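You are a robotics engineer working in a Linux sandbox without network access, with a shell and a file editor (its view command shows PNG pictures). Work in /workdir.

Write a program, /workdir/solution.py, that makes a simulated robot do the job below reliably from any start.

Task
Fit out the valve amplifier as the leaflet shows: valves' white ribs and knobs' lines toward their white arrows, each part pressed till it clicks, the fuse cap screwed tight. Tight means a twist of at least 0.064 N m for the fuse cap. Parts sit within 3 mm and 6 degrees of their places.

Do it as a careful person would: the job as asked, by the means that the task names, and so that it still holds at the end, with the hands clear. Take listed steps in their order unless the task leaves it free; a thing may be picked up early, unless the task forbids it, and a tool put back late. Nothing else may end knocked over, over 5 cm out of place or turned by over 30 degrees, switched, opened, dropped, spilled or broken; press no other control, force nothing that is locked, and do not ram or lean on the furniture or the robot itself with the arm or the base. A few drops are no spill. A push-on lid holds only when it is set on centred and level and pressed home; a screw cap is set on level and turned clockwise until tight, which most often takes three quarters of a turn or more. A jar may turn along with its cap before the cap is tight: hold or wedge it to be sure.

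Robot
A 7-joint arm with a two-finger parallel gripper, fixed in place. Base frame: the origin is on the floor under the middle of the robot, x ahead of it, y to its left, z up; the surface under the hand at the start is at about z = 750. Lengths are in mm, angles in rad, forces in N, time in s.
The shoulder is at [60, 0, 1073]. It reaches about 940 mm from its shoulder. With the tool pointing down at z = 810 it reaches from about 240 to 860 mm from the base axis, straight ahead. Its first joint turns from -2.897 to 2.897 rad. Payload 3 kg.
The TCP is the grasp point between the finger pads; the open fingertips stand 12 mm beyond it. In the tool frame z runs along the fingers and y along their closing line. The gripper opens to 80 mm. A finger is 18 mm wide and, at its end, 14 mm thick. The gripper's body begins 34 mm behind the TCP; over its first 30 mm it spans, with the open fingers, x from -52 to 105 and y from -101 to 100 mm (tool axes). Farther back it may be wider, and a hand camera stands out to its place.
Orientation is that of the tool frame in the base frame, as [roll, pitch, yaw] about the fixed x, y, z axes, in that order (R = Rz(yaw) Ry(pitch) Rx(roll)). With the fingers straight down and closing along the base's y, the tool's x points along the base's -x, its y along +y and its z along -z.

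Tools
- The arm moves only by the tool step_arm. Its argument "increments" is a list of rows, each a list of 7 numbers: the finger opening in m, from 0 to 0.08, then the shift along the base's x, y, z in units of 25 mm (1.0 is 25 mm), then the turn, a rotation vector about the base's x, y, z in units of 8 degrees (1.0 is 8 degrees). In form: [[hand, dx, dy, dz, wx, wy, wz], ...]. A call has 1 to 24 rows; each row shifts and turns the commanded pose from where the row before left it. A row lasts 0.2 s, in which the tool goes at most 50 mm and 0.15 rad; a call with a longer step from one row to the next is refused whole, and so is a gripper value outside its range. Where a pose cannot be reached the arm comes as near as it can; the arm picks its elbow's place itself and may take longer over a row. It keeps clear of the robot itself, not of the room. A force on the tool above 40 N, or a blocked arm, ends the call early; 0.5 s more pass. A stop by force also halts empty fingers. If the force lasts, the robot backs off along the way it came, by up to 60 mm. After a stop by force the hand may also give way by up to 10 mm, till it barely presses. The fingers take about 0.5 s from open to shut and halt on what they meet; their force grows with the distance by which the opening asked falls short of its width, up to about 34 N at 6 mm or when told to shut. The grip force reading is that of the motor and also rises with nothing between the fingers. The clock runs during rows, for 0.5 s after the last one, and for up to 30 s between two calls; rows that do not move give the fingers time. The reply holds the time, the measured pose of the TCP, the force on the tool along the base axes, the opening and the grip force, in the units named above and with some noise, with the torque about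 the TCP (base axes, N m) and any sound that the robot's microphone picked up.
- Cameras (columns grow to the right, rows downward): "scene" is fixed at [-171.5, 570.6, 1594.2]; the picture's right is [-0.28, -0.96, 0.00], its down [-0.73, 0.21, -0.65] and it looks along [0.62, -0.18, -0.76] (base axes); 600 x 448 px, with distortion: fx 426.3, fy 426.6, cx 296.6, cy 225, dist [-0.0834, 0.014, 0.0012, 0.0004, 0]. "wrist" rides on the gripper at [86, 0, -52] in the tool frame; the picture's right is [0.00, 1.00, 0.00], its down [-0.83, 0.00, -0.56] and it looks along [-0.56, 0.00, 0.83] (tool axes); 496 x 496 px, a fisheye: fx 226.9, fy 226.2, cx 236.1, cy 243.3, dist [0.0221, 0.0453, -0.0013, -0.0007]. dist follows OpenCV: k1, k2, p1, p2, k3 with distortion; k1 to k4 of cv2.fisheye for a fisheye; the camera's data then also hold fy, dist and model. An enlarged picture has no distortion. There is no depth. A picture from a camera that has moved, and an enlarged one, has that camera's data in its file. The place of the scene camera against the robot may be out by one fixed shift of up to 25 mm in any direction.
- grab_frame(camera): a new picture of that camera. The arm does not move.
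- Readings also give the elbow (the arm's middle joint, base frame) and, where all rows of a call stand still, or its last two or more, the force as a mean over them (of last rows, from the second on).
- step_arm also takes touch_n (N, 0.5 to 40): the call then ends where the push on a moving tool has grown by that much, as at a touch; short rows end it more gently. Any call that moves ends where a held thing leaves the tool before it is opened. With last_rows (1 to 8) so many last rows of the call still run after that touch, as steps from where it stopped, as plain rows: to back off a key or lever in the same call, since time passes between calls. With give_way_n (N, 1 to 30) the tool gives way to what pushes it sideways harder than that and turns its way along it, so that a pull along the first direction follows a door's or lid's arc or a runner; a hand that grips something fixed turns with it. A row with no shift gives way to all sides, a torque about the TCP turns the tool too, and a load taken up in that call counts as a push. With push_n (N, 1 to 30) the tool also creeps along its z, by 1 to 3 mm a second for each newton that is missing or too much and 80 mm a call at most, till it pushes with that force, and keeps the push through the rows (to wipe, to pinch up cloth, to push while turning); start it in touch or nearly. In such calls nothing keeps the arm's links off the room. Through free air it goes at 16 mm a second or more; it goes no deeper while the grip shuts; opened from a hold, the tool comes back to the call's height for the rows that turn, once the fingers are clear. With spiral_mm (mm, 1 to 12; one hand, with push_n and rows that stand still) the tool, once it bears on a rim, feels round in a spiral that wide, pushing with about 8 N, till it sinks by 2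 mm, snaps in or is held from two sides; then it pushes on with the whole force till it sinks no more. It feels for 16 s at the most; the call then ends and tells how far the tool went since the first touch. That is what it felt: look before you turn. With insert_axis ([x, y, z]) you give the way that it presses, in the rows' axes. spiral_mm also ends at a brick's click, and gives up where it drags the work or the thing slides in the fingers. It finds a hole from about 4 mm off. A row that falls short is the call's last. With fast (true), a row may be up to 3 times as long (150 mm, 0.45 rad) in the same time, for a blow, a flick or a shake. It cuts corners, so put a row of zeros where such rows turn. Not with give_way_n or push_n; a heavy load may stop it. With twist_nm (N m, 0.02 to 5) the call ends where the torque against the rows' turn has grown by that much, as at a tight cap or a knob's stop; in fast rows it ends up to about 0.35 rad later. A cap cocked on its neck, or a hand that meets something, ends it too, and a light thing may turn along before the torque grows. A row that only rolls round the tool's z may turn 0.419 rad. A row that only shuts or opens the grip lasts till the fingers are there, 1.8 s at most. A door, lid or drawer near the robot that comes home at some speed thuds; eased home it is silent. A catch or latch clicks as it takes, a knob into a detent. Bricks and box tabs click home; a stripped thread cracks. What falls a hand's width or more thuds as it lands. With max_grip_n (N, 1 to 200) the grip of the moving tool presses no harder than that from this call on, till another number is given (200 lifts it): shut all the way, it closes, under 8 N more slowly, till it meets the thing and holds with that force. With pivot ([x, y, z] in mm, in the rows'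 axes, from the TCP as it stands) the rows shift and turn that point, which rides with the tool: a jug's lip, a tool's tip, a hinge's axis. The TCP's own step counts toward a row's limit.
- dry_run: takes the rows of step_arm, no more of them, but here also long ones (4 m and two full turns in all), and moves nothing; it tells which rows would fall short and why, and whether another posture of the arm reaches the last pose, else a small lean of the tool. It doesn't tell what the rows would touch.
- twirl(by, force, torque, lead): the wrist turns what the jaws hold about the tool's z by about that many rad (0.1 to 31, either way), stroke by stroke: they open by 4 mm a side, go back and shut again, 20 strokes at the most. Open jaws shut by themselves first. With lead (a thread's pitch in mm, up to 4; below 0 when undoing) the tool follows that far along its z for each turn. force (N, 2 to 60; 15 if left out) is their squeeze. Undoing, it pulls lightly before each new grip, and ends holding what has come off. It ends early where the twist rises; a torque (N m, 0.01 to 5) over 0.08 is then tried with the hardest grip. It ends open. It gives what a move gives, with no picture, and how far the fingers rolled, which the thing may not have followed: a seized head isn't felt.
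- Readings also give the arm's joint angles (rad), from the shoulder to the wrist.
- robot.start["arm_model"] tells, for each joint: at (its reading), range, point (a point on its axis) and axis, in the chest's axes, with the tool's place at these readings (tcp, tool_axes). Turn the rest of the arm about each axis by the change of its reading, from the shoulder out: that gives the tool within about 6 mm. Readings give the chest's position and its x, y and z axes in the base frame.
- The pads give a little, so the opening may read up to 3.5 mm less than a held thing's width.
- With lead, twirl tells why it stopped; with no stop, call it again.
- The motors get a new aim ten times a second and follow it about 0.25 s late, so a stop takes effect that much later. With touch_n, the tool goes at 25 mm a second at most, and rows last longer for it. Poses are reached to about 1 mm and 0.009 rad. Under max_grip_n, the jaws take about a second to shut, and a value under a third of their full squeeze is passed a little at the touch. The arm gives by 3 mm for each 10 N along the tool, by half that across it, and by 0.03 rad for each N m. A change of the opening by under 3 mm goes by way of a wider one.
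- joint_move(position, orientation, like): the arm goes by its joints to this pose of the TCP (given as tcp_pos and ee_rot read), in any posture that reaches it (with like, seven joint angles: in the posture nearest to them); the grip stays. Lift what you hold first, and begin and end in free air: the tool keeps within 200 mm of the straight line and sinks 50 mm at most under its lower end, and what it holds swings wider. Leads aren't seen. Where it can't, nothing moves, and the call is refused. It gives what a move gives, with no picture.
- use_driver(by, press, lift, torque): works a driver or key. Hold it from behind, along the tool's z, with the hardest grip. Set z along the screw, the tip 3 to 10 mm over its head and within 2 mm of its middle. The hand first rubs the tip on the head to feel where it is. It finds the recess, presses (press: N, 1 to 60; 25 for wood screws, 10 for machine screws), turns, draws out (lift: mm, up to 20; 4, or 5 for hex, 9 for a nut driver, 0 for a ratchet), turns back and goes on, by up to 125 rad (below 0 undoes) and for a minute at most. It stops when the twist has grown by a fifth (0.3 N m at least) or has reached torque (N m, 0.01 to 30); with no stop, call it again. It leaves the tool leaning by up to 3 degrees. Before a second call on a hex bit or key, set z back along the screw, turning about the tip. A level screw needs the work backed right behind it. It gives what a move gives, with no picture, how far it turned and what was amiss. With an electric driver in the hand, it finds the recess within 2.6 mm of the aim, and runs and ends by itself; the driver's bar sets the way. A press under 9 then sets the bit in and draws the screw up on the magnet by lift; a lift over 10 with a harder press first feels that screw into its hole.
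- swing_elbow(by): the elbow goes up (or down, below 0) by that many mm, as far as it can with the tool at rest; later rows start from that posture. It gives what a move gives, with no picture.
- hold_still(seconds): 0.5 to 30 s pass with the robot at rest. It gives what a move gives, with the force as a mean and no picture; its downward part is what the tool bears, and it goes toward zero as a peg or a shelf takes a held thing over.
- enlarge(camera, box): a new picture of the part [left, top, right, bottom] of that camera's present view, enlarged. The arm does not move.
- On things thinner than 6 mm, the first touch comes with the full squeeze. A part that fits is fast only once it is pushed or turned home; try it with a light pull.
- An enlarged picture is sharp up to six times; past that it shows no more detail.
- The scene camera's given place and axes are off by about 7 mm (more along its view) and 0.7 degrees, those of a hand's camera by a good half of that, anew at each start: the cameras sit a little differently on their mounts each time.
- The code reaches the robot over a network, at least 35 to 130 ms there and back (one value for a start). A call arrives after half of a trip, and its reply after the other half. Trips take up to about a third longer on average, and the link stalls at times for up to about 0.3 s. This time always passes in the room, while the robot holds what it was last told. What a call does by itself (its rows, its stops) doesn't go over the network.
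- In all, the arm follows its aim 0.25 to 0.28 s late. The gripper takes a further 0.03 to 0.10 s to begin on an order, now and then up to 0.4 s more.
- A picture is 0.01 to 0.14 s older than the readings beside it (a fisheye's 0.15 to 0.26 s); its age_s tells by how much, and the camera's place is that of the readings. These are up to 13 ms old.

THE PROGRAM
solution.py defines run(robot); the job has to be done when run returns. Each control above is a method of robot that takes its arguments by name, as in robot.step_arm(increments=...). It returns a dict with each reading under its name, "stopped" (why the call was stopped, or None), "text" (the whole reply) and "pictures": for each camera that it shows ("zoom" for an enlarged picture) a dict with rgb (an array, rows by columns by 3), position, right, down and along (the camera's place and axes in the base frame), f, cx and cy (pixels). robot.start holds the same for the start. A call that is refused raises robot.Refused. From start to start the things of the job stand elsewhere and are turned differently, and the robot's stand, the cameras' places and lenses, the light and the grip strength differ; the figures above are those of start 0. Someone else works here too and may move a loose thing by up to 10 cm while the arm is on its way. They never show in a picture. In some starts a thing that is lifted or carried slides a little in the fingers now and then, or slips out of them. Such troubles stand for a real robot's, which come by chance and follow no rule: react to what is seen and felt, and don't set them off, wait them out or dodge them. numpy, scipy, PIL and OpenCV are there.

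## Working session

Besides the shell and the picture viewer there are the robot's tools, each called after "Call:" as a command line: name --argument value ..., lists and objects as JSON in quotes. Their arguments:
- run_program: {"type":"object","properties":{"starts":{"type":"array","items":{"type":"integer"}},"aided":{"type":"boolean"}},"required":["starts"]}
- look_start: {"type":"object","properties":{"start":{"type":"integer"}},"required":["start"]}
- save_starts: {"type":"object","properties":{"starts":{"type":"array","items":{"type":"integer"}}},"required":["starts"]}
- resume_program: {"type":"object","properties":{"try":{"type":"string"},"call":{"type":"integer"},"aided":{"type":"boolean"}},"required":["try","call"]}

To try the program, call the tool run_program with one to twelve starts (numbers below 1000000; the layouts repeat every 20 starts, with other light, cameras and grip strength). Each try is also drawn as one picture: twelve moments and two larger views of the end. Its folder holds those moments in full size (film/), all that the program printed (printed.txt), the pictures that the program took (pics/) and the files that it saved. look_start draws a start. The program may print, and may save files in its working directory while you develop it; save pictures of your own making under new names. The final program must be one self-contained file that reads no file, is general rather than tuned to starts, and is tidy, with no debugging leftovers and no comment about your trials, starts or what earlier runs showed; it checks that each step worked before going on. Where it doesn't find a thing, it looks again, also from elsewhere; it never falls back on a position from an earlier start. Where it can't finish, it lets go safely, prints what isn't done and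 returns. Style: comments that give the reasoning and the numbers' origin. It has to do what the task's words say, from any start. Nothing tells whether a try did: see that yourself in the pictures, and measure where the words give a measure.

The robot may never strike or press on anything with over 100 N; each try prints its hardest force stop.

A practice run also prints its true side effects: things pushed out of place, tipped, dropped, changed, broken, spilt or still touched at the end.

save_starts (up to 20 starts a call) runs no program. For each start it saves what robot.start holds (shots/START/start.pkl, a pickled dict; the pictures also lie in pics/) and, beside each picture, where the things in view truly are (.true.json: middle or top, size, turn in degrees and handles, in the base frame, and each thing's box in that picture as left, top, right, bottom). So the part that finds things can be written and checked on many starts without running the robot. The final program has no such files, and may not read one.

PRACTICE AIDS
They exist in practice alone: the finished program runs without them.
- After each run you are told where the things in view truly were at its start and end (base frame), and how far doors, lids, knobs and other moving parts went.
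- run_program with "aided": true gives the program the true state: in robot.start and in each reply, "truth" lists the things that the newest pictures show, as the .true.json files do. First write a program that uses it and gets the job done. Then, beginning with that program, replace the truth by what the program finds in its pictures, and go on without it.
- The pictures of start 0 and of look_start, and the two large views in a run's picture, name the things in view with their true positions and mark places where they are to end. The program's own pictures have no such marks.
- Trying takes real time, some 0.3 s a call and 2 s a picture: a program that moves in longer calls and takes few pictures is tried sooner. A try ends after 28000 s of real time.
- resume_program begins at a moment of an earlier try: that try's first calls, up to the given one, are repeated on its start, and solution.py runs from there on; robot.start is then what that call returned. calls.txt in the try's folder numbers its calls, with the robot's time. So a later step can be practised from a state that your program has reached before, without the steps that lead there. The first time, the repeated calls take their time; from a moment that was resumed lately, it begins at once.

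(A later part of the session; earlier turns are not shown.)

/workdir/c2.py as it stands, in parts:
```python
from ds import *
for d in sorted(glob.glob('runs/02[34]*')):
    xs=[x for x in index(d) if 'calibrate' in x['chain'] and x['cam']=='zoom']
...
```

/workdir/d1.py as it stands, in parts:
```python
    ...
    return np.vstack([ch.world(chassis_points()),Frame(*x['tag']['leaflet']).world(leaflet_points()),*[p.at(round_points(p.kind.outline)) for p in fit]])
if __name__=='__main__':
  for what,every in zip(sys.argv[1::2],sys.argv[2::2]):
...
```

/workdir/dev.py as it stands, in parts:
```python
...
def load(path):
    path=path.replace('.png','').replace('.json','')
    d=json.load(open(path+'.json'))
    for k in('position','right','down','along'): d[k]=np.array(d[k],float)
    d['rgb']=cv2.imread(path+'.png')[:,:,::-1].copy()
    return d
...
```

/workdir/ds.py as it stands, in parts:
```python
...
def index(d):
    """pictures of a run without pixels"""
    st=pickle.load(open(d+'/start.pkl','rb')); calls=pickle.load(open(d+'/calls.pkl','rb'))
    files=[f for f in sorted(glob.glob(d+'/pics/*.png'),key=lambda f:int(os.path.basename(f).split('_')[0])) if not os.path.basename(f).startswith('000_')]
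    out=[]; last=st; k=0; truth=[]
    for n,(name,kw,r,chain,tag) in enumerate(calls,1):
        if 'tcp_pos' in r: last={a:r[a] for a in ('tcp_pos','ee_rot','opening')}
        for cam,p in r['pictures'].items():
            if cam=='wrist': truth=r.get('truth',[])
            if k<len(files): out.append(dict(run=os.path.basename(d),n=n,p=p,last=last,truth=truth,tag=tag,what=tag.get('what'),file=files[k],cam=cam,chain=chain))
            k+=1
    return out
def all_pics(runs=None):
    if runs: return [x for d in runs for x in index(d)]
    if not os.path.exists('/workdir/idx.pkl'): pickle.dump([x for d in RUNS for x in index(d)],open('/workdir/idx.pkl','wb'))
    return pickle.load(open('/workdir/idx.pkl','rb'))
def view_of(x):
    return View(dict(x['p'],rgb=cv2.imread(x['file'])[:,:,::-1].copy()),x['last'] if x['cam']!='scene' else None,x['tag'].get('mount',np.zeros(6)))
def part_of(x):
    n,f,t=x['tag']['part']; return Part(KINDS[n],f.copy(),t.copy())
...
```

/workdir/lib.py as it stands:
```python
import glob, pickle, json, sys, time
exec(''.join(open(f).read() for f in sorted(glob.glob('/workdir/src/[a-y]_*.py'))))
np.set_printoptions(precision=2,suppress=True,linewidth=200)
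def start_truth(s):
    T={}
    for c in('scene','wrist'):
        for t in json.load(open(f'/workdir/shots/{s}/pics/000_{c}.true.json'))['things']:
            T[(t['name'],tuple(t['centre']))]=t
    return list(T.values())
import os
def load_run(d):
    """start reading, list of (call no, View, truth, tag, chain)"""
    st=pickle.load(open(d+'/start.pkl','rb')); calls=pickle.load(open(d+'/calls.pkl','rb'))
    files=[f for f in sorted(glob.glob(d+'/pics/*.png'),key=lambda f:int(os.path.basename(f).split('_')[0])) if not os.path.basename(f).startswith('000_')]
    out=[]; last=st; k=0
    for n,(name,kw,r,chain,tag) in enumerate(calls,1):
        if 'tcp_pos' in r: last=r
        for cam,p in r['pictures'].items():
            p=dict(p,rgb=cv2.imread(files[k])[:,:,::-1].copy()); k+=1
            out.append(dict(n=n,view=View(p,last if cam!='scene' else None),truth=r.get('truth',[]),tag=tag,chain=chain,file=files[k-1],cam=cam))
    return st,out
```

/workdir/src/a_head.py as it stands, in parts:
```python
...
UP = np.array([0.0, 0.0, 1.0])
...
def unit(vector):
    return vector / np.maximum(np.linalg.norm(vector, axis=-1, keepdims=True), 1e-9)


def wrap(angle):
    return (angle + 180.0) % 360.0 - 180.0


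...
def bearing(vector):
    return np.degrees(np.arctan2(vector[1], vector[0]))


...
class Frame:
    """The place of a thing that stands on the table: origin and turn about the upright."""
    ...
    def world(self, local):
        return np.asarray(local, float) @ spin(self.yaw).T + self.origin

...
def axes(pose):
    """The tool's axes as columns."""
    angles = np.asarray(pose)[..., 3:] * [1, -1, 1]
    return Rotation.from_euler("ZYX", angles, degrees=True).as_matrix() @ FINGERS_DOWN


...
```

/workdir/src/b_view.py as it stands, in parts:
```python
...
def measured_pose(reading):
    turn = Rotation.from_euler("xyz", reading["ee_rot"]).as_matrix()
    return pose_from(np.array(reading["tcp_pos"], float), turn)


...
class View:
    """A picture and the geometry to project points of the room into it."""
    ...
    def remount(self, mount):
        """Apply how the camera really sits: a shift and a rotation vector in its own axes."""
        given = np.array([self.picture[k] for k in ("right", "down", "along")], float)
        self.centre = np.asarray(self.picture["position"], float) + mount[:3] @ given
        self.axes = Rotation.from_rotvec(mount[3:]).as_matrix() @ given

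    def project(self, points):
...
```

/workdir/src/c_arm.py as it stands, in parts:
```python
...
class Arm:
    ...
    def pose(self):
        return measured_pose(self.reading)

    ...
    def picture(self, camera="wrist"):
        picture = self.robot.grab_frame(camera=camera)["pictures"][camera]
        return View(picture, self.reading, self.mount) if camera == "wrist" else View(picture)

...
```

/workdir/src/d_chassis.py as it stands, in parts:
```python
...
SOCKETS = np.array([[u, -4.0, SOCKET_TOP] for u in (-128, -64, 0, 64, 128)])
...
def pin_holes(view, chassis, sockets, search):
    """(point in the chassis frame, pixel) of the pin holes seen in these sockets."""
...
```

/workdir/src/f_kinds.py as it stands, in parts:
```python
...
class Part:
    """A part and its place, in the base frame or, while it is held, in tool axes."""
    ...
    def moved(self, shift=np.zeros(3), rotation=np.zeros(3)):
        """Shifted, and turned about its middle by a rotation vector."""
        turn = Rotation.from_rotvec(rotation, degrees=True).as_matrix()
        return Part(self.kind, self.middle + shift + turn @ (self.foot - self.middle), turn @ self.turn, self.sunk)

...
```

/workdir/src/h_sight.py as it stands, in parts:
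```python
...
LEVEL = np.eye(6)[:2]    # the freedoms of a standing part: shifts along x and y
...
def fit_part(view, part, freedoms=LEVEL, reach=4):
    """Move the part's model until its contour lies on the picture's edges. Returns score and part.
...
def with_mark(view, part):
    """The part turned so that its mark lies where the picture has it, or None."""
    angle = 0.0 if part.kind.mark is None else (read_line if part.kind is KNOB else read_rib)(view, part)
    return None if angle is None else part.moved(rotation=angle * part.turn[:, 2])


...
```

```bash
cd /workdir; cat > c3.py <<'E'
from ds import *
for d in ['runs/024_start111','runs/024_start113','runs/024_start110','runs/024_start103','runs/023_start80']:
    I=index(d); xs=[x for x in I if 'calibrate' in x['chain'] and x['cam']=='zoom']
    tg=[x for x in I if x['tag']][0]['tag']; ch=Frame(*tg['chassis']); ch0=Frame(np.r_[ch.origin[:2],750.],ch.yaw)
    S=[]
    for x in xs:
        v=view_of(x); S.append((v,*map(np.array,zip(*pin_holes(v,ch0,SOCKETS,12)))))
        if d.endswith('111'): print(np.array(x['p']['along'])@axes(v.pose),np.array(x['p']['right'])@axes(v.pose),(x['p']['position']-v.pose[:3])@axes(v.pose),x['p']['f'],x['p']['cx'],x['p']['cy'])
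    W=np.array([[0,1,0],[-0.83,0,-0.56],[-0.56,0,0.83]]); W=unit(W)
    for mode in('zoom','tool'):
        def res(q):
            f=Frame(q[[0,1,3]],q[2]); out=[]
            for v,L,px in S:
                if mode=='zoom': v.remount(q[4:10])
                else:
                    v.remount(np.zeros(6)); A=axes(v.pose); v.centre=v.centre+A@q[4:7]; v.axes=v.axes@Rotation.from_rotvec(A@q[7:10]).as_matrix()
                p=f.world(L); out.append((v.project(p)-px)*((p-v.centre)@v.axes[2]/v.picture['f'])[:,None])
            return np.concatenate(out).ravel()
        q=least_squares(res,np.r_[ch0.origin[:2],ch0.yaw,750,np.zeros(6)],loss='soft_l1',f_scale=0.15,x_scale='jac').x
        print(d[-3:],mode,q[:4],q[4:7],np.degrees(q[7:]),'%.3f'%np.median(np.abs(res(q))),np.linalg.norm(res(q).reshape(5,-1,2).mean(1),axis=1))
E
python3 c3.py
```

```text
[-0.56  0.    0.83] [0. 1. 0.] [ 87.02  -0.27 -51.6 ] 392.7 248.0 325.9
[-0.56 -0.    0.83] [0. 1. 0.] [ 86.4    0.26 -51.  ] 313.8 277.4 363.9
[-0.56 -0.    0.83] [-0.  1.  0.] [ 87.07   0.06 -51.82] 291.4 270.6 251.8
[-0.56 -0.    0.83] [-0.  1.  0.] [ 86.33  -0.32 -51.37] 296.1 243.5 355.8
[-0.56  0.    0.83] [-0.  1. -0.] [ 86.6   -0.47 -51.27] 310.1 219.9 367.7
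111 zoom [575.38 385.53 -49.53 746.92] [ 3.59 -0.6   3.12] [ 0.2   0.49 -1.12] 0.095 [0.05 0.42 0.29 0.16 0.26]
111 tool [575.37 385.53 -49.53 746.92] [-1.27  3.57  2.9 ] [ 0.23  0.2  -1.19] 0.097 [0.06 0.42 0.29 0.16 0.27]
113 zoom [559.57 380.52 -45.3  749.92] [-2.6   1.83 -1.98] [-0.04 -0.3   0.82] 0.057 [0.02 0.14 0.32 0.07 0.16]
113 tool [559.56 380.52 -45.31 749.92] [-0.4  -2.59 -2.66] [-0.22 -0.04  0.84] 0.058 [0.02 0.15 0.33 0.07 0.17]
110 zoom [591.78 414.31 -45.31 750.49] [ -2.6    2.23 -10.62] [-0.29  0.38 -0.24] 0.060 [0.06 0.1  0.27 0.05 0.06]
110 tool [591.78 414.31 -45.32 750.49] [  4.14  -2.58 -10.03] [-0.18 -0.29 -0.43] 0.060 [0.06 0.1  0.28 0.05 0.06]
103 zoom [578.05 385.92 -46.84 750.17] [ 0.4   0.7  -8.18] [ 0.42 -0.15  0.25] 0.049 [0.03 0.1  0.26 0.03 0.14]
103 tool [578.06 385.94 -46.82 750.15] [ 4.02  0.39 -7.13] [-0.02  0.42  0.31] 0.052 [0.04 0.11 0.26 0.03 0.15]
t80 zoom [600.87 415.62 -45.31 748.87] [ 0.03 -2.4  -0.08] [-0.36  0.19 -0.14] 0.047 [0.07 0.03 0.03 0.06 0.03]
t80 tool [600.87 415.62 -45.31 748.87] [2.03 0.02 1.29] [-0.07 -0.36 -0.22] 0.047 [0.07 0.03 0.04 0.06 0.03]
```

```bash
cd /workdir; grep "^HAND\|^SEAT\|push<" runs/024_start111/x.txt | cut -c1-150 | head -24; cat > c4.py <<'E'
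from ds import *
for d in ['runs/024_start111','runs/024_start101','runs/024_start110','runs/023_start80']:
    I=index(d); xs=[x for x in I if 'calibrate' in x['chain'] and x['cam']=='zoom']
    tg=[x for x in I if x['tag']][0]['tag']; ch=Frame(*tg['chassis']); ch0=Frame(np.r_[ch.origin[:2],750.],ch.yaw)
    S=[]
    for x in xs:
        v=view_of(x); S.append((v,*map(np.array,zip(*pin_holes(v,ch0,SOCKETS,12)))))
        if d.endswith('111'): print(x['p']['position'],x['p']['along'],x['last'],x['p'].get('age_s'))
    for mode in('free','z','f'):
        def res(q):
            f=Frame(np.r_[q[:2],750 if mode=='z' else q[3]],q[2]); out=[]
            for v,L,px in S:
                v.remount(q[4:10]); p=f.world(L); c=np.array([v.picture['cx'],v.picture['cy']]); pr=c+(v.project(p)-c)*(1+(q[10] if mode=='f' else 0))
                out.append((pr-px)*((p-v.centre)@v.axes[2]/v.picture['f'])[:,None])
            return np.concatenate(out).ravel()
        q=least_squares(res,np.r_[ch0.origin[:2],ch0.yaw,750,np.zeros(7)],loss='soft_l1',f_scale=0.15,x_scale=np.r_[[1]*7,[.01]*4]).x
        print(d[-3:],mode,q[:4],q[4:7],np.degrees(q[7:10]),'%.4f %.3f'%(q[10],np.median(np.abs(res(q)))),res(q).reshape(5,-1,2).mean(1).round(2).tolist())
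E
python3 c4.py
```

```text
HAND err [-1.05 -0.67 -3.08] tilt 1 yaw 0.0 !!OFF 
SEAT fuse (np.float64(-3.2), np.float64(0.0), 'err [ 1.72  1.4  -6.3 ] tilt 0 yaw 0.0 !!OFF') ''
HAND err [-1.18 -0.98 -3.28] tilt 0 yaw 0.0 !!OFF 
SEAT lamp jewel (np.float64(-2.8), np.float64(0.0), 'err [ 0.92  0.82 -5.48] tilt 0 yaw 0.0 !!OFF') 'heard: snap'
HAND  
SEAT fuse cap (np.float64(-6.0), np.float64(0.0), '') ''
HAND err [-0.41 -0.49 -2.84] tilt 1 yaw -5.1 !!OFF 
SEAT pointer knob (np.float64(-2.1), np.float64(4.3), 'err [-0.15  0.87 -4.79] tilt 0 yaw -0.3 !!OFF') 'heard: snap'
HAND err [-0.82 -0.61 -2.33] tilt 1 yaw -0.2 
SEAT pointer knob (np.float64(-1.3), np.float64(0.1), 'err [ 0.13 -0.46 -4.08] tilt 0 yaw -1.5 !!OFF') 'heard: snap'
HAND err [-0.72 -0.83 -2.54] tilt 1 yaw 0.7 
SEAT pointer knob (np.float64(-0.8), np.float64(-1.5), 'err [-1.01 -0.34 -3.54] tilt 0 yaw -1.1 !!OFF') 'heard: snap'
HAND err [-0.94 -0.84 -2.83] tilt 0 yaw 1.3 !!OFF 
SEAT pointer knob (np.float64(-0.1), np.float64(-2.6), 'err [-1.11 -0.12 -2.85] tilt 0 yaw -1.1 !!OFF') 'heard: snap'
HAND err [-0.86  0.25 -3.53] tilt 0 yaw 0.0 !!OFF 
SEAT capacitor (np.float64(-1.1), np.float64(0.0), 'err [ 0.42  0.22 -4.43] tilt 1 yaw 0.0 !!OFF') 'heard: snap'
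HAND err [-0.5  -0.59 -2.73] tilt 0 yaw 0.0 !!OFF 
SEAT capacitor (np.float64(-0.8), np.float64(0.0), 'err [-0.26 -0.28 -4.12] tilt 1 yaw 0.0 !!OFF') 'heard: snap'
HAND err [-0.48  0.37 -3.28] tilt 0 yaw 0.7 !!OFF 
SEAT preamp valve (np.float64(-0.8), np.float64(-2.7), 'err [ 0.67  0.66 -4.64] tilt 0 yaw -2.2 !!OFF') 'heard: snap'
HAND err [-1.44 -0.44 -3.28] tilt 0 yaw -1.9 !!OFF 
SEAT preamp valve (np.float64(0.1), np.float64(1.3), 'err [-1.13  0.99 -3.82] tilt 0 yaw -0.2 !!OFF') 'heard: snap'
HAND err [-0.8  -0.55 -3.83] tilt 0 yaw 0.0 !!OFF 
SEAT valve shield (np.float64(-0.7), np.float64(0.0), 'err [-0.52 -0.26 -3.63] tilt 0 yaw 0.0 !!OFF') 'heard: snap'
[ 479.7  297.3 1072. ] [ 0.42  0.37 -0.83] {'tcp_pos': [544.4, 355.5, 1020.4], 'ee_rot': [-3.138, 0.0, -2.41], 'opening': 80.1} 0.235
[ 621.3  281.  1008.4] [-0.25  0.5  -0.83] {'tcp_pos': [582.7, 358.3, 957.4], 'ee_rot': [3.141, 0.0, -1.105], 'opening': 80.1} 0.24
[474.5 254.7 956.2] [ 0.47  0.59 -0.65] {'tcp_pos': [534.9, 331.3, 928.8], 'ee_rot': [-3.14, 0.263, -2.237], 'opening': 80.1} 0.236
[ 554.3  369.5 1047.2] [ 0.28  0.18 -0.94] {'tcp_pos': [613.9, 406.9, 975.5], 'ee_rot': [-3.142, -0.258, -2.586], 'opening': 80.1} 0.232
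[ 479.9  439.1 1008.5] [ 0.47 -0.31 -0.82] {'tcp_pos': [552.7, 392.0, 957.4], 'ee_rot': [3.14, 0.002, 2.561], 'opening': 80.1} 0.217
111 free [575.38 385.53 -49.53 746.92] [ 3.59 -0.6   3.12] [ 0.2   0.49 -1.12] 0.0000 0.095 [[-0.03, -0.04], [-0.09, 0.41], [-0.04, -0.29], [0.08, -0.14], [0.09, 0.25]]
111 z [575.37 385.52 -49.48 736.03] [3.54 2.3  0.57] [-0.04  0.47 -1.04] 0.0000 0.090 [[-0.04, -0.04], [-0.06, 0.25], [-0.02, 0.02], [0.07, -1.13], [0.05, 0.12]]
111 f [575.34 385.51 -49.51 746.92] [ 3.52 -0.76  3.81] [ 0.23  0.47 -1.1 ] -0.0033 0.087 [[-0.05, -0.02], [-0.08, 0.39], [-0.06, -0.26], [0.09, -0.12], [0.07, 0.22]]
101 free [611.76 397.87 -46.06 749.11] [0.39 0.9  4.83] [0.07 0.04 0.32] 0.0000 0.047 [[0.08, -0.01], [-0.05, -0.05], [-0.02, -0.01], [0.07, -0.0], [-0.06, 0.09]]
101 z [611.79 397.87 -46.09 744.85] [0.41 1.6  4.08] [0.02 0.05 0.3 ] 0.0000 0.082 [[0.07, 0.03], [-0.05, -0.08], [-0.02, 0.13], [0.05, -0.22], [-0.04, 0.11]]
101 f [611.76 397.87 -46.06 749.11] [0.39 0.9  4.81] [0.07 0.04 0.32] 0.0001 0.047 [[0.08, -0.01], [-0.05, -0.05], [-0.02, -0.01], [0.07, -0.0], [-0.06, 0.09]]
110 free [591.78 414.31 -45.31 750.49] [ -2.6    2.23 -10.62] [-0.29  0.38 -0.24] 0.0000 0.060 [[-0.02, -0.05], [0.09, 0.06], [-0.26, 0.02], [0.04, 0.02], [0.05, -0.04]]
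110 z [591.76 414.31 -45.34 763.24] [ -2.52   1.83 -10.18] [-0.27  0.4  -0.27] 0.0000 0.064 [[-0.01, -0.08], [0.09, 0.07], [-0.26, -0.05], [0.04, 0.13], [0.04, -0.05]]
110 f [591.78 414.31 -45.31 750.49] [ -2.6    2.24 -10.63] [-0.29  0.38 -0.24] 0.0001 0.060 [[-0.02, -0.05], [0.09, 0.06], [-0.26, 0.02], [0.04, 0.02], [0.05, -0.04]]
t80 free [600.87 415.62 -45.31 748.87] [ 0.03 -2.4  -0.08] [-0.36  0.19 -0.14] 0.0000 0.047 [[-0.06, 0.04], [0.03, 0.01], [0.03, -0.01], [0.02, -0.05], [0.0, -0.03]]
t80 z [600.88 415.59 -45.39 744.54] [ 0.2  -1.49 -0.99] [-0.42  0.24 -0.2 ] 0.0000 0.053 [[-0.05, 0.05], [0.04, -0.04], [0.02, 0.15], [0.02, -0.14], [-0.01, -0.04]]
t80 f [600.88 415.63 -45.32 748.89] [ 0.05 -2.34 -0.46] [-0.37  0.2  -0.15] 0.0018 0.041 [[-0.06, 0.03], [0.02, 0.03], [0.04, -0.01], [0.02, -0.05], [0.01, -0.02]]
```

```bash
cd /workdir; cat > c5.py <<'E'
from ds import *
np.set_printoptions(precision=3)
for d in ['runs/024_start111','runs/024_start101','runs/024_start112','runs/024_start113']:
    I=[x for x in index(d) if x['cam']!='scene']; D=[];O=[];A=[]
    st=pickle.load(open(d+'/start.pkl','rb')); s=View(st['pictures']['wrist'],st); o0=(s.centre-s.pose[:3])@axes(s.pose); a0=s.axes@axes(s.pose)
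    for a,b in zip(I,I[1:]):
        if b['n']==a['n']+1: D.append(np.linalg.norm(np.array(a['p']['position'])-b['p']['position']))
    for x in I:
        pose=measured_pose(x['last']); O.append((x['p']['position']-pose[:3])@axes(pose)-o0)
        ax=np.array([x['p'][k] for k in('right','down','along')])@axes(pose); A.append(np.degrees(Rotation.from_matrix(ax@a0.T).as_rotvec()))
    O=np.array(O);A=np.array(A); print(d[-3:],o0,'consecutive',np.percentile(D,[50,90,100]),'offset sd',O.std(0),'max',np.abs(O).max(0),'rot sd',A.std(0),np.abs(A).max(0))
    print('   calib',O[1:6].round(2).tolist(),A[1:6].round(2).tolist())
print(repr(I[3]['p']))
E
python3 c5.py; grep -n "look_from\|travel" runs/024_start111/x.txt | head -12 | cut -c1-140
```

```text
111 [ 86.903  -0.218 -51.226] consecutive [0.05  0.26  0.374] offset sd [0.204 0.246 0.195] max [0.576 0.861 0.592] rot sd [0.036 0.047 0.062] [0.163 0.145 0.355]
   calib [[0.12, -0.05, -0.37], [-0.5, 0.48, 0.23], [0.17, 0.28, -0.59], [-0.58, -0.1, -0.15], [-0.3, -0.25, -0.05]] [[-0.03, -0.02, 0.09], [-0.16, 0.09, 0.19], [-0.05, 0.07, 0.11], [-0.0, 0.04, 0.09], [-0.01, -0.03, -0.03]]
101 [ 85.801  -0.333 -51.3  ] consecutive [0.1   0.121 0.2  ] offset sd [0.25  0.211 0.167] max [1.117 0.56  0.541] rot sd [0.04  0.041 0.039] [0.1   0.154 0.134]
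   calib [[0.62, -0.27, -0.1], [0.97, 0.16, 0.07], [0.87, -0.36, -0.01], [0.06, -0.1, -0.08], [0.3, 0.45, -0.17]] [[0.01, -0.07, -0.02], [0.05, -0.07, 0.01], [0.06, -0.12, -0.04], [-0.05, -0.05, 0.05], [-0.03, -0.02, -0.0]]
112 [ 85.9   -0.23 -51.5 ] consecutive [0.1   0.141 0.141] offset sd [0.244 0.301 0.158] max [1.889 2.193 0.509] rot sd [0.037 0.044 0.048] [0.115 0.128 0.181]
   calib [[0.32, 0.03, 0.3], [0.7, 0.15, -0.0], [0.26, -0.01, -0.08], [0.39, -0.08, 0.0], [0.18, 0.44, 0.0]] [[-0.02, 0.07, -0.05], [-0.02, -0.02, -0.18], [-0.05, 0.0, -0.09], [0.01, 0.04, -0.06], [-0.0, 0.07, -0.09]]
113 [ 86.4     0.244 -51.6  ] consecutive [0.1   0.141 0.831] offset sd [0.196 0.196 0.17 ] max [0.695 0.635 0.451] rot sd [0.05  0.045 0.061] [0.243 0.227 0.413]
   calib [[-0.12, -0.16, 0.1], [-0.21, -0.46, 0.4], [-0.34, -0.01, 0.26], [-0.38, 0.06, 0.12], [0.21, 0.24, 0.1]] [[0.15, 0.01, -0.0], [0.24, 0.13, 0.02], [0.08, 0.08, 0.01], [0.12, -0.02, 0.03], [-0.02, -0.01, 0.04]]
{'position': array([461.2, 249.6, 956.1]), 'right': array([-0.807,  0.591,  0.003]), 'down': array([0.388, 0.525, 0.757]), 'along': array([ 0.446,  0.613, -0.653]), 'f': 292.1, 'cx': 273.8, 'cy': 250.7, 'age_s': 0.202}
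2:3 9.0 move<go<travel 6 [ 544.4  355.5 1020.4   41.9   -0.    -0.2] F [ 0.3 -0.1 -0.2] o 80.1 
3:5 13.0 move<go<travel 15 [582.7 358.3 957.4 116.7  -0.    0. ] F [ 0.2 -0.1 -0.7] o 80.1 
4:7 16.7 move<go<travel 14 [534.9 331.3 928.8  51.8  15.1  -0.1] F [ 0.3  0.  -0. ] o 80.1 
5:9 20.1 move<go<travel 12 [613.9 406.9 975.5  31.8 -14.8   0. ] F [ 0.2 -0.1  0.1] o 80.1 
6:11 23.9 move<go<travel 14 [552.7 392.  957.4 -33.3   0.1   0.1] F [-0.   0.3 -0.1] o 80.1 
9:13 27.5 move<go<travel 13 [298.5 531.2 989.3  40.6   0.1  -0.2] F [-0.5  0.2 -0.3] o 80.1 
18:15 34.9 move<go<travel 18 [ 720.2  100.3 1027.2   40.3    0.1   -0. ] F [ 0.1 -0.1  0. ] o 80.1 
28:17 39.2 move<go<travel 6 [ 783.4  155.8 1049.3   40.3    0.1   -0. ] F [ 0.4 -0.2  0.2] o 80.1 
39:19 46.1 move<go<travel 19 [347.8 455.8 932.3  40.3   0.1  -0. ] F [-0.   0.2  0.1] o 80.1 
47:21 49.6 move<go<travel 7 [318.3 429.7 814.4  40.3   0.1  -0. ] F [ 0.1 -0.1 -0.4] o 16.8 
52:26 58.0 move<go<travel 10 [441.  448.4 873.8  40.3   0.1  -0. ] F [ 0.2  0.3 -0.3] o 5.4 
66:39 77.3 move<go<travel 10 [219.4 496.7 900.2  40.6  -0.2   0.1] F [-0.2  0.1 -0.6] o 16.5 
```

```bash
cd /workdir; cat > y1.py <<'E'
from ds import *
import dataclasses
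if not os.path.exists('idx2.pkl'): pickle.dump(all_pics(sorted(glob.glob('runs/02[34]*'))),open('idx2.pkl','wb'))
P2=[x for x in pickle.load(open('idx2.pkl','rb')) if not x['run'].endswith('111')]
def sel(what,test):
    for x in P2:
        if x['what']==what and x['cam']=='zoom' and x['tag']['part'] and test(x['tag']['part'][0]):
            p=part_of(x); T=[t for t in x['truth'] if t['name']==p.kind.name and np.linalg.norm(t['centre']-p.middle)<4.5]
            if T: yield x,view_of(x),p,T[0]
def err(q,t): return np.nan if q is None else wrap(bearing(q.turn[:,0])-t['yaw']-q.kind.mark)
def show(n,e):
    e=np.array(e); ok=np.isfinite(e); print(f'  {n:22s} n {len(e)} none {(~ok).sum()} mean {e[ok].mean():.2f} sd {e[ok].std():.2f}',np.sort(np.abs(e[ok]))[-6:],flush=True)
if __name__=='__main__':
    R=[]
    for x,v,p,t in sel('hand',lambda n:n=='pointer knob'):
        A=axes(v.pose); z=np.zeros(3); q=fit_part(v,p,np.array([np.r_[A[:,0],z],np.r_[A[:,1],z]]),2)[1]
        R.append([err(p,t),err(with_mark(v,p),t),err(with_mark(v,q),t)])
    print('knob in hand'); [show(n,e) for n,e in zip(('prior','read','fit+read'),np.transpose(R))]
    for what in('pre','hand','done'):
        R=[]
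        for x,v,p,t in sel(what,lambda n:n.endswith(' valve')):
            side=unit(np.cross(p.middle-v.centre,UP))
            q=fit_part(v,p,reach=3)[1] if what!='done' else fit_part(v, p.moved(5 * UP), np.array([[*UP, 0, 0, 0], [*side / 5, 0, 0, 0]]), 10)[1]
            base=Part(dataclasses.replace(p.kind,rims=p.kind.rims[:2]),q.foot,q.turn)
            b=fit_part(v,base,np.array([[*side,0,0,0]]),2)[1]; b2=fit_part(v,base,LEVEL,2)[1]
            R.append([err(p,t),err(with_mark(v,q),t),err(with_mark(v,b),t),err(with_mark(v,b2),t),np.linalg.norm(b.foot-q.foot)])
        print('valve',what); [show(n,e) for n,e in zip(('prior','fit+read','base side','base xy','shift'),np.transpose(R))]
E
python3 y1.py
```

```text
knob in hand
valve pre
  prior                  n 71 none 0 mean 0.83 sd 1.97 [3.81 4.11 4.19 4.46 6.55 6.58]
  fit+read               n 71 none 0 mean -0.50 sd 1.17 [2.55 2.64 2.67 2.95 3.17 3.52]
  base side              n 71 none 0 mean -0.58 sd 1.98 [3.39 3.51 4.58 5.18 5.86 8.49]
  base xy                n 71 none 0 mean -0.22 sd 1.62 [2.55 2.82 3.01 3.73 4.46 7.94]
  shift                  n 71 none 0 mean 0.28 sd 0.30 [0.75 0.92 0.95 0.99 1.26 1.28]
valve hand
valve done
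  prior                  n 2 none 0 mean 1.91 sd 0.00 [1.91 1.91]
  fit+read               n 2 none 0 mean -2.14 sd 4.44 [2.3  6.58]
  base side              n 2 none 0 mean 0.13 sd 2.85 [2.72 2.98]
  base xy                n 2 none 0 mean 1.01 sd 2.16 [1.16 3.17]
  shift                  n 2 none 0 mean 0.30 sd 0.12 [0.18 0.42]
```

```bash
cd /workdir; sed -i "s/if cam=='wrist': truth=r.get('truth',\[\])/if cam=='wrist' or 'white' in tag: truth=r.get('truth',[])/" ds.py; rm idx2.pkl; python3 y1.py
```

```text
knob in hand
  prior                  n 56 none 0 mean 0.03 sd 0.91 [1.37 2.11 2.19 2.32 2.73 2.75]
  read                   n 56 none 0 mean 1.26 sd 6.02 [ 3.22  3.24  5.29  5.96  8.36 43.94]
  fit+read               n 56 none 0 mean 1.00 sd 4.11 [ 0.99  1.13  2.88 12.89 18.12 22.  ]
valve pre
  prior                  n 71 none 0 mean 0.83 sd 1.97 [3.81 4.11 4.19 4.46 6.55 6.58]
  fit+read               n 71 none 0 mean -0.50 sd 1.17 [2.55 2.64 2.67 2.95 3.17 3.52]
  base side              n 71 none 0 mean -0.58 sd 1.98 [3.39 3.51 4.58 5.18 5.86 8.49]
  base xy                n 71 none 0 mean -0.22 sd 1.62 [2.55 2.82 3.01 3.73 4.46 7.94]
  shift                  n 71 none 0 mean 0.28 sd 0.30 [0.75 0.92 0.95 0.99 1.26 1.28]
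valve hand
  prior                  n 71 none 0 mean -0.53 sd 1.23 [2.57 2.64 2.95 3.03 3.19 3.23]
  fit+read               n 71 none 0 mean -0.35 sd 1.66 [3.19 3.27 3.44 3.49 4.57 5.71]
  base side              n 71 none 0 mean 0.09 sd 1.32 [2.22 2.25 2.38 2.97 3.03 3.83]
  base xy                n 71 none 0 mean 0.12 sd 1.10 [1.94 1.96 1.97 2.06 2.33 2.75]
  shift                  n 71 none 0 mean 0.34 sd 0.30 [0.86 0.88 0.89 0.95 1.18 1.29]
valve done
  prior                  n 72 none 0 mean -0.40 sd 1.38 [2.7  2.96 3.09 3.16 3.22 3.48]
  fit+read               n 72 none 0 mean -0.15 sd 1.29 [1.83 1.86 2.06 2.36 4.62 6.58]
  base side              n 72 none 0 mean -0.08 sd 1.29 [2.15 2.31 2.72 3.22 3.27 4.68]
  base xy                n 72 none 0 mean -0.32 sd 1.55 [3.31 4.32 4.41 4.5  4.88 5.05]
  shift                  n 72 none 0 mean 0.23 sd 0.22 [0.51 0.53 0.74 0.81 0.86 1.2 ]
```

```bash
cd /workdir && ls && cat build.sh && wc -l src/*.py && cat src/a_head.py src/b_view.py src/c_arm.py
```

```text
__pycache__
ba1.py
base.py
build.sh
c1.py
c2.py
c3.py
c4.py
c5.py
col.py
d1.py
d2.py
dev.py
ds.py
h1.py
idx.pkl
idx2.pkl
k1.py
k2.py
k3.py
lib.py
m1.py
meas1.py
meas2.py
meas3.py
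meas4.py
mont.py
n1.py
pics
runs
s1.py
s2.py
s3.py
sh.sh
shots
solution.py
src
start0
t1.py
t2.py
t3.py
t4.py
t5.py
t6.py
v1.py
white.pkl
xbase.py
y1.py
#!/bin/bash
# build.sh [tail]: without a tail, the final program
cd /workdir; cat src/[a-y]_*.py > solution.py
if [ -n "$1" ]; then cat src/z_dev.py src/zz_$1.py >> solution.py; fi
python3 -m py_compile solution.py && wc -l solution.py
  114 src/a_head.py
  133 src/b_view.py
  116 src/c_arm.py
  139 src/d_chassis.py
   71 src/e_leaflet.py
  122 src/f_kinds.py
  127 src/g_plan.py
  193 src/h_sight.py
  190 src/i_bench.py
  271 src/j_job.py
   31 src/z_dev.py
   90 src/zz_aided.py
   27 src/zz_survey.py
   43 src/zz_watch.py
 1667 total
"""Fits out the valve amplifier in the leaflet's order.

Lengths are in mm, angles in degrees and forces in N unless a name says otherwise.
"""
from dataclasses import dataclass, field
from itertools import product

import cv2
import numpy as np
from scipy import ndimage
from scipy.optimize import least_squares
from scipy.spatial.transform import Rotation

UP = np.array([0.0, 0.0, 1.0])


class Trouble(Exception):
    """A step did not work; the message says what was seen or felt."""


# ---------------------------------------------------------------- geometry

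def unit(vector):
    return vector / np.maximum(np.linalg.norm(vector, axis=-1, keepdims=True), 1e-9)


def wrap(angle):
    return (angle + 180.0) % 360.0 - 180.0


def toward(angle):
    """Level unit vector(s) at that angle from the x axis."""
    a = np.radians(angle)
    return np.stack([np.cos(a), np.sin(a), np.zeros_like(a)], -1)


def bearing(vector):
    return np.degrees(np.arctan2(vector[1], vector[0]))


def spin(angle):
    """Rotation matrix about the upright."""
    return np.column_stack([toward(angle), toward(angle + 90.0), UP])


def grid(xs, ys, z=0.0):
    """Points of a level grid, rows along y and columns along x."""
    x, y = np.meshgrid(xs, ys)
    return np.stack([x, y, np.full(x.shape, float(z))], -1)


@dataclass
class Frame:
    """The place of a thing that stands on the table: origin and turn about the upright."""
    origin: np.ndarray
    yaw: float

    def world(self, local):
        return np.asarray(local, float) @ spin(self.yaw).T + self.origin

    def local(self, points):
        return (np.asarray(points, float) - self.origin) @ spin(self.yaw)


# A tool pose is [x, y, z, heading, tilt, roll]. With tilt and roll zero the fingers point
# down and the hand camera looks along the heading. Tilt leans the hand about its closing
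# line, top toward the camera's side; roll leans it the other way.
FINGERS_DOWN = np.diag([-1.0, 1.0, -1.0])
# The last joint leaves headings from about 119 degrees right of the arm's own direction to
# 200 left of it; some 15 are kept spare because the arm picks its elbow's place itself.
HEADING_RANGE = (-105.0, 185.0)


def pose_at(point, heading, tilt=0.0, roll=0.0):
    """A pose whose heading is counted on the turn that the last joint really makes."""
    middle = bearing(point) + np.mean(HEADING_RANGE)
    return np.array([*point, middle + wrap(heading - middle), tilt, roll], float)


def axes(pose):
    """The tool's axes as columns."""
    angles = np.asarray(pose)[..., 3:] * [1, -1, 1]
    return Rotation.from_euler("ZYX", angles, degrees=True).as_matrix() @ FINGERS_DOWN


def pose_from(point, tool_axes):
    heading, pitch, roll = Rotation.from_matrix(tool_axes @ FINGERS_DOWN).as_euler("ZYX", degrees=True)
    return pose_at(point, heading, -pitch, roll)


def shifted(pose, by):
    return pose + np.r_[by, 0.0, 0.0, 0.0]


def between(start, end, step, turn):
    """Poses after start up to end, at most step mm and turn degrees apart."""
    change = end - start
    count = max(np.linalg.norm(change[:3]) / step,
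                (abs(change[3]) + np.hypot(change[4], change[5])) / turn)
    shares = np.linspace(0, 1, int(np.ceil(count - 1e-9)) + 1)[1:]
    return [start + share * change for share in shares]


# From the arm model: the wrist's middle lies 207 behind the TCP and 88 toward the shoulder,
# and at most 719 from the shoulder. 705 keeps the elbow from locking straight.
SHOULDER = np.array([60.0, 0.0, 1073.0])


def in_reach(pose):
    along = axes(pose)[:, 2]
    flange = pose[:3] - 207 * along - SHOULDER
    wrist = flange - 88 * unit(flange - (flange @ along) * along)
    turned = pose[3] - bearing(pose)
    return 250 < np.linalg.norm(wrist) < 705 and HEADING_RANGE[0] <= turned <= HEADING_RANGE[1]


# ---------------------------------------------------------------- the hand's shape

def hand_boxes(opening):
    """Boxes that enclose the hand, as (low corner, high corner) in tool axes.

    The spans are the robot's data; the split into boxes was measured in scene pictures.
    """
    boxes = [((-21, -102, -115), (21, 102, -34)),    # body
             ((-52, -18, -88), (-21, 18, -42)),      # plug on its back
             ((21, -17, -100), (108, 17, -46)),      # camera and bracket
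             ((-50, -50, -300), (50, 50, -108))]     # wrist
    half = opening / 2
    for inner, outer, back, front in ((0, 15, -6, 12), (0, 21, -16, -6), (3, 27, -34, -16)):
        boxes.append(((-10, half + inner, back), (10, half + outer, front)))
        boxes.append(((-10, -half - outer, back), (10, -half - inner, front)))
    return np.array(boxes, float)


def corners(box):
    return np.array(list(product(*np.transpose(box))))


# ---------------------------------------------------------------- pictures

def measured_pose(reading):
    turn = Rotation.from_euler("xyz", reading["ee_rot"]).as_matrix()
    return pose_from(np.array(reading["tcp_pos"], float), turn)


def read_at(image, pixels):
    """Interpolated values of an image at an array of (column, row)."""
    flat = np.clip(pixels, -5, 2000).astype(np.float32).reshape(-1, 2)
    # remap takes at most 32767 columns, so the pixels go in as rows of 1024.
    rows = np.pad(flat, ((0, -len(flat) % 1024), (0, 0))).reshape(-1, 1024, 2)
    values = cv2.remap(image, rows, None, cv2.INTER_LINEAR, borderMode=cv2.BORDER_REPLICATE)
    return values.reshape(-1, *image.shape[2:])[:len(flat)].reshape(pixels.shape[:-1] + image.shape[2:])


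def doubled(x, y):
    """Directions with their angle doubled, so that opposite ones are the same."""
    return np.stack([x * x - y * y, 2 * x * y], -1)


def edge_map(rgb, blur):
    """The doubled direction across the edge at each pixel, times a strength from 0 to 1.

    A step of a quarter in brightness gives about half the strength, whatever the light.
    """
    image = cv2.GaussianBlur(np.log(rgb + 10), (0, 0), blur)
    x, y = (cv2.Sobel(image, -1, *order, scale=blur / 8) for order in ((1, 0), (0, 1)))
    size = np.sqrt((x * x + y * y).sum(-1, keepdims=True))
    return doubled(x, y).sum(-2) / ((size + 1e-4) * (size + 0.12))


class View:
    """A picture and the geometry to project points of the room into it."""

    def __init__(self, picture, reading=None, mount=np.zeros(6)):
        self.picture = picture
        self.rgb = np.asarray(picture["rgb"], np.float32)
        self.pose = None if reading is None else measured_pose(reading)
        self.opening = None if reading is None else reading["opening"]
        self.edge_maps = {}
        self.remount(mount)

    def remount(self, mount):
        """Apply how the camera really sits: a shift and a rotation vector in its own axes."""
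        given = np.array([self.picture[k] for k in ("right", "down", "along")], float)
        self.centre = np.asarray(self.picture["position"], float) + mount[:3] @ given
        self.axes = Rotation.from_rotvec(mount[3:]).as_matrix() @ given

    def project(self, points):
        picture = self.picture
        x, y, z = np.moveaxis((np.asarray(points, float) - self.centre) @ self.axes.T, -1, 0)
        if picture.get("model") == "fisheye":
            radius = np.maximum(np.hypot(x, y), 1e-9)
            theta = np.arctan2(radius, z)
            bent = theta * np.polyval([*picture["dist"][::-1], 1.0], np.minimum(theta, 1.4) ** 2)
            x, y = x * bent / radius, y * bent / radius
        else:
            x, y = x / np.maximum(z, 1e-3), y / np.maximum(z, 1e-3)
            if picture.get("dist") is not None:
                k1, k2, p1, p2, k3 = picture["dist"]
                r2 = np.minimum(x * x + y * y, 1.5)
                gain = np.polyval([k3, k2, k1, 1.0], r2)
                x, y = (x * gain + 2 * p1 * x * y + p2 * (r2 + 2 * x * x),
                        y * gain + 2 * p2 * x * y + p1 * (r2 + 2 * y * y))
        return np.stack([picture["cx"] + picture["f"] * x,
                         picture["cy"] + (picture.get("fy") or picture["f"]) * y], -1)

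    def sample(self, points, image=None):
        """What the picture (or a map of its size) holds at these points."""
        return read_at(self.rgb if image is None else image, self.project(points))

    def scale(self, point):
        """The size of a pixel at this point."""
        side = np.cross(point - self.centre, self.axes[1])
        return 1.0 / np.linalg.norm(self.project(point + unit(side)) - self.project(point))

    def edges(self, blur):
        """The edge map for a blur in pixels, taken in steps of a half octave so that maps get reused."""
        blur = 2 ** (round(2 * np.log2(max(blur, 1.0))) / 2)
        if blur not in self.edge_maps:
            self.edge_maps[blur] = edge_map(self.rgb, blur)
        return self.edge_maps[blur]

    def shows(self, points):
        """Which points lie in the picture and not behind the hand."""
        points = np.asarray(points, float)
        pixels = self.project(points)
        height, width = self.rgb.shape[:2]
        seen = ((pixels > 2) & (pixels < [width - 3, height - 3])).all(-1)
        if self.picture.get("model") == "fisheye":   # its picture ends in a circle
            seen &= np.linalg.norm(pixels - [self.picture["cx"], self.picture["cy"]], axis=-1) < 0.53 * width
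        if self.pose is not None:
            tool = axes(self.pose)
            eye = (self.centre - self.pose[:3]) @ tool
            rays = (points - self.centre) @ tool + 1e-9
            for low, high in np.delete(hand_boxes(self.opening), [1, 2, 3], 0):
                near, far = (low - eye) / rays, (high - eye) / rays
                enter, leave = np.minimum(near, far).max(-1), np.maximum(near, far).min(-1)
                seen &= (enter > leave) | (enter > 1) | (leave < 0)
        return seen


def blueness(rgb):
    return np.log((rgb[..., 2] + 8) / (rgb[..., 0] + 8))


def lightness(rgb):
    return np.log(rgb.mean(-1) + 8)


# ---------------------------------------------------------------- the arm

class Arm:
    """Moves the tool by absolute poses and takes pictures with the hand camera."""

    # The arm gives 0.3 mm/N along the tool by its data; with the pads it measures about 0.5.
    GIVE = 0.5

    def __init__(self, robot):
        self.robot = robot
        self.reading = robot.start
        self.aim = self.pose            # the commanded pose, which rows are counted from
        self.jaws = min(robot.start["opening"], 80.0)
        self.mount = np.zeros(6)        # how the hand camera really sits, see View.remount
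        self.sounds = ""

    @property
    def pose(self):
        return measured_pose(self.reading)

    @property
    def force(self):
        return np.array(self.reading.get("mean force", self.reading["contact_force"]), float)

    @property
    def opening(self):
        return self.reading["opening"]

    @property
    def clicked(self):
        """A part snaps as it clicks home, and pops if it comes out again."""
        return self.sounds.rfind("snap") > self.sounds.rfind("pop")

    def follow(self, poses, rest=0, **guards):
        """One row for each pose, then rest rows at rest. Returns why it stopped, or None."""
        poses = list(poses)
        poses += [poses[-1] if poses else self.aim] * rest
        for first in range(0, len(poses), 24):
            start, rows = self.aim, []
            for pose in poses[first:first + 24]:
                turn = Rotation.from_matrix(axes(pose) @ axes(self.aim).T).as_rotvec(degrees=True)
                rows.append([self.jaws / 1000, *((pose - self.aim)[:3] / 25).tolist(), *(turn / 8).tolist()])
                self.aim = pose.copy()
            self.reading = self.robot.step_arm(increments=rows, **guards)
            self.sounds += " ".join(line for line in self.reading["text"].splitlines() if "heard" in line)
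            why = self.reading["stopped"] or ("out of reach" if "out of reach" in self.reading["text"] else None)
            if why and "row's line" in why and np.allclose(start[3:], self.aim[3:]):
                # After a touch the commanded pose lies on the line, as far along as the tool got.
                along = unit((self.aim - start)[:3])
                self.aim = shifted(self.aim, along * ((self.pose - self.aim)[:3] @ along))
            elif why:
                self.aim = self.pose
            elif "push_n" in guards:
                self.aim = shifted(self.pose, -self.GIVE * self.force[2] * UP)
            if why:
                return why
        return None

    def move(self, *goals, step=45.0, turn=8.4, rest=0, **guards):
        """Straight from goal to goal; the last row of each leg is halved to round it off less."""
        poses, last = [], self.aim
        for goal in goals:
            leg = between(last, goal, step, turn)
            if len(leg) > 1 and step > 20:
                leg.insert(-1, (leg[-2] + 2 * leg[-1]) / 3)
            poses, last = poses + leg, goal
        return self.follow(poses, rest, **guards)

    def unstick(self):
        """Let the next move make up for most of what the last one fell short by."""
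        self.aim = shifted(self.aim, 0.7 * (self.pose - self.aim)[:3])

    def trim(self, goal, point=np.zeros(3), within=0.6):
        """Bring a point (tool axes) over its place in the goal pose; joint friction leaves 1-2 mm."""
        for _ in range(3):
            error = self.pose[:3] + axes(self.pose) @ point - goal[:3] - axes(goal) @ point
            if np.linalg.norm(error[:2]) < within:
                break
            self.aim = shifted(goal, 0.7 * error)   # a full correction tends to overshoot
            self.move(goal, rest=1)

    def grip(self, opening, force=None):
        self.jaws = float(np.clip(opening, 0, 80))
        self.follow([], rest=2, **({"max_grip_n": force} if force else {}))

    def picture(self, camera="wrist"):
        picture = self.robot.grab_frame(camera=camera)["pictures"][camera]
        return View(picture, self.reading, self.mount) if camera == "wrist" else View(picture)

    def zoom(self, points):
        """An enlarged picture from the hand camera that takes in these points."""
        start = self.robot.start
        lens = View(start["pictures"]["wrist"], start, self.mount)
        # Carry the points back to the start pose, for which the camera's data are at hand.
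        in_tool = (np.reshape(points, (-1, 3)) - self.pose[:3]) @ axes(self.pose)
        pixels = lens.project(in_tool @ axes(lens.pose).T + lens.pose[:3])
        size = lens.rgb.shape[0] - 1
        half = np.clip(np.ptp(pixels, axis=0).max() / 2, size / 12, size * 0.3)   # sharp up to 6 times
        middle = np.clip((pixels.min(0) + pixels.max(0)) / 2, half, size - half)
        box = [int(v) for v in np.r_[middle - half, middle + half]]
        return View(self.robot.enlarge(camera="wrist", box=box)["pictures"]["zoom"], self.reading, self.mount)


CAMERA = np.array([86.0, 0.0, -52.0])   # the hand camera in tool axes


def looking_at(point, distance, heading, tilt=0.0, slant=34.0):
    """The pose whose camera sees the point from that distance, slant degrees off the tool's z.

    34 degrees is the middle of the picture.
    """
    pose = pose_at(point, heading, tilt)
    ray = np.array([-np.sin(np.radians(slant)), 0.0, np.cos(np.radians(slant))])
    return pose_at(point - axes(pose) @ (CAMERA + distance * ray), heading, tilt)
```

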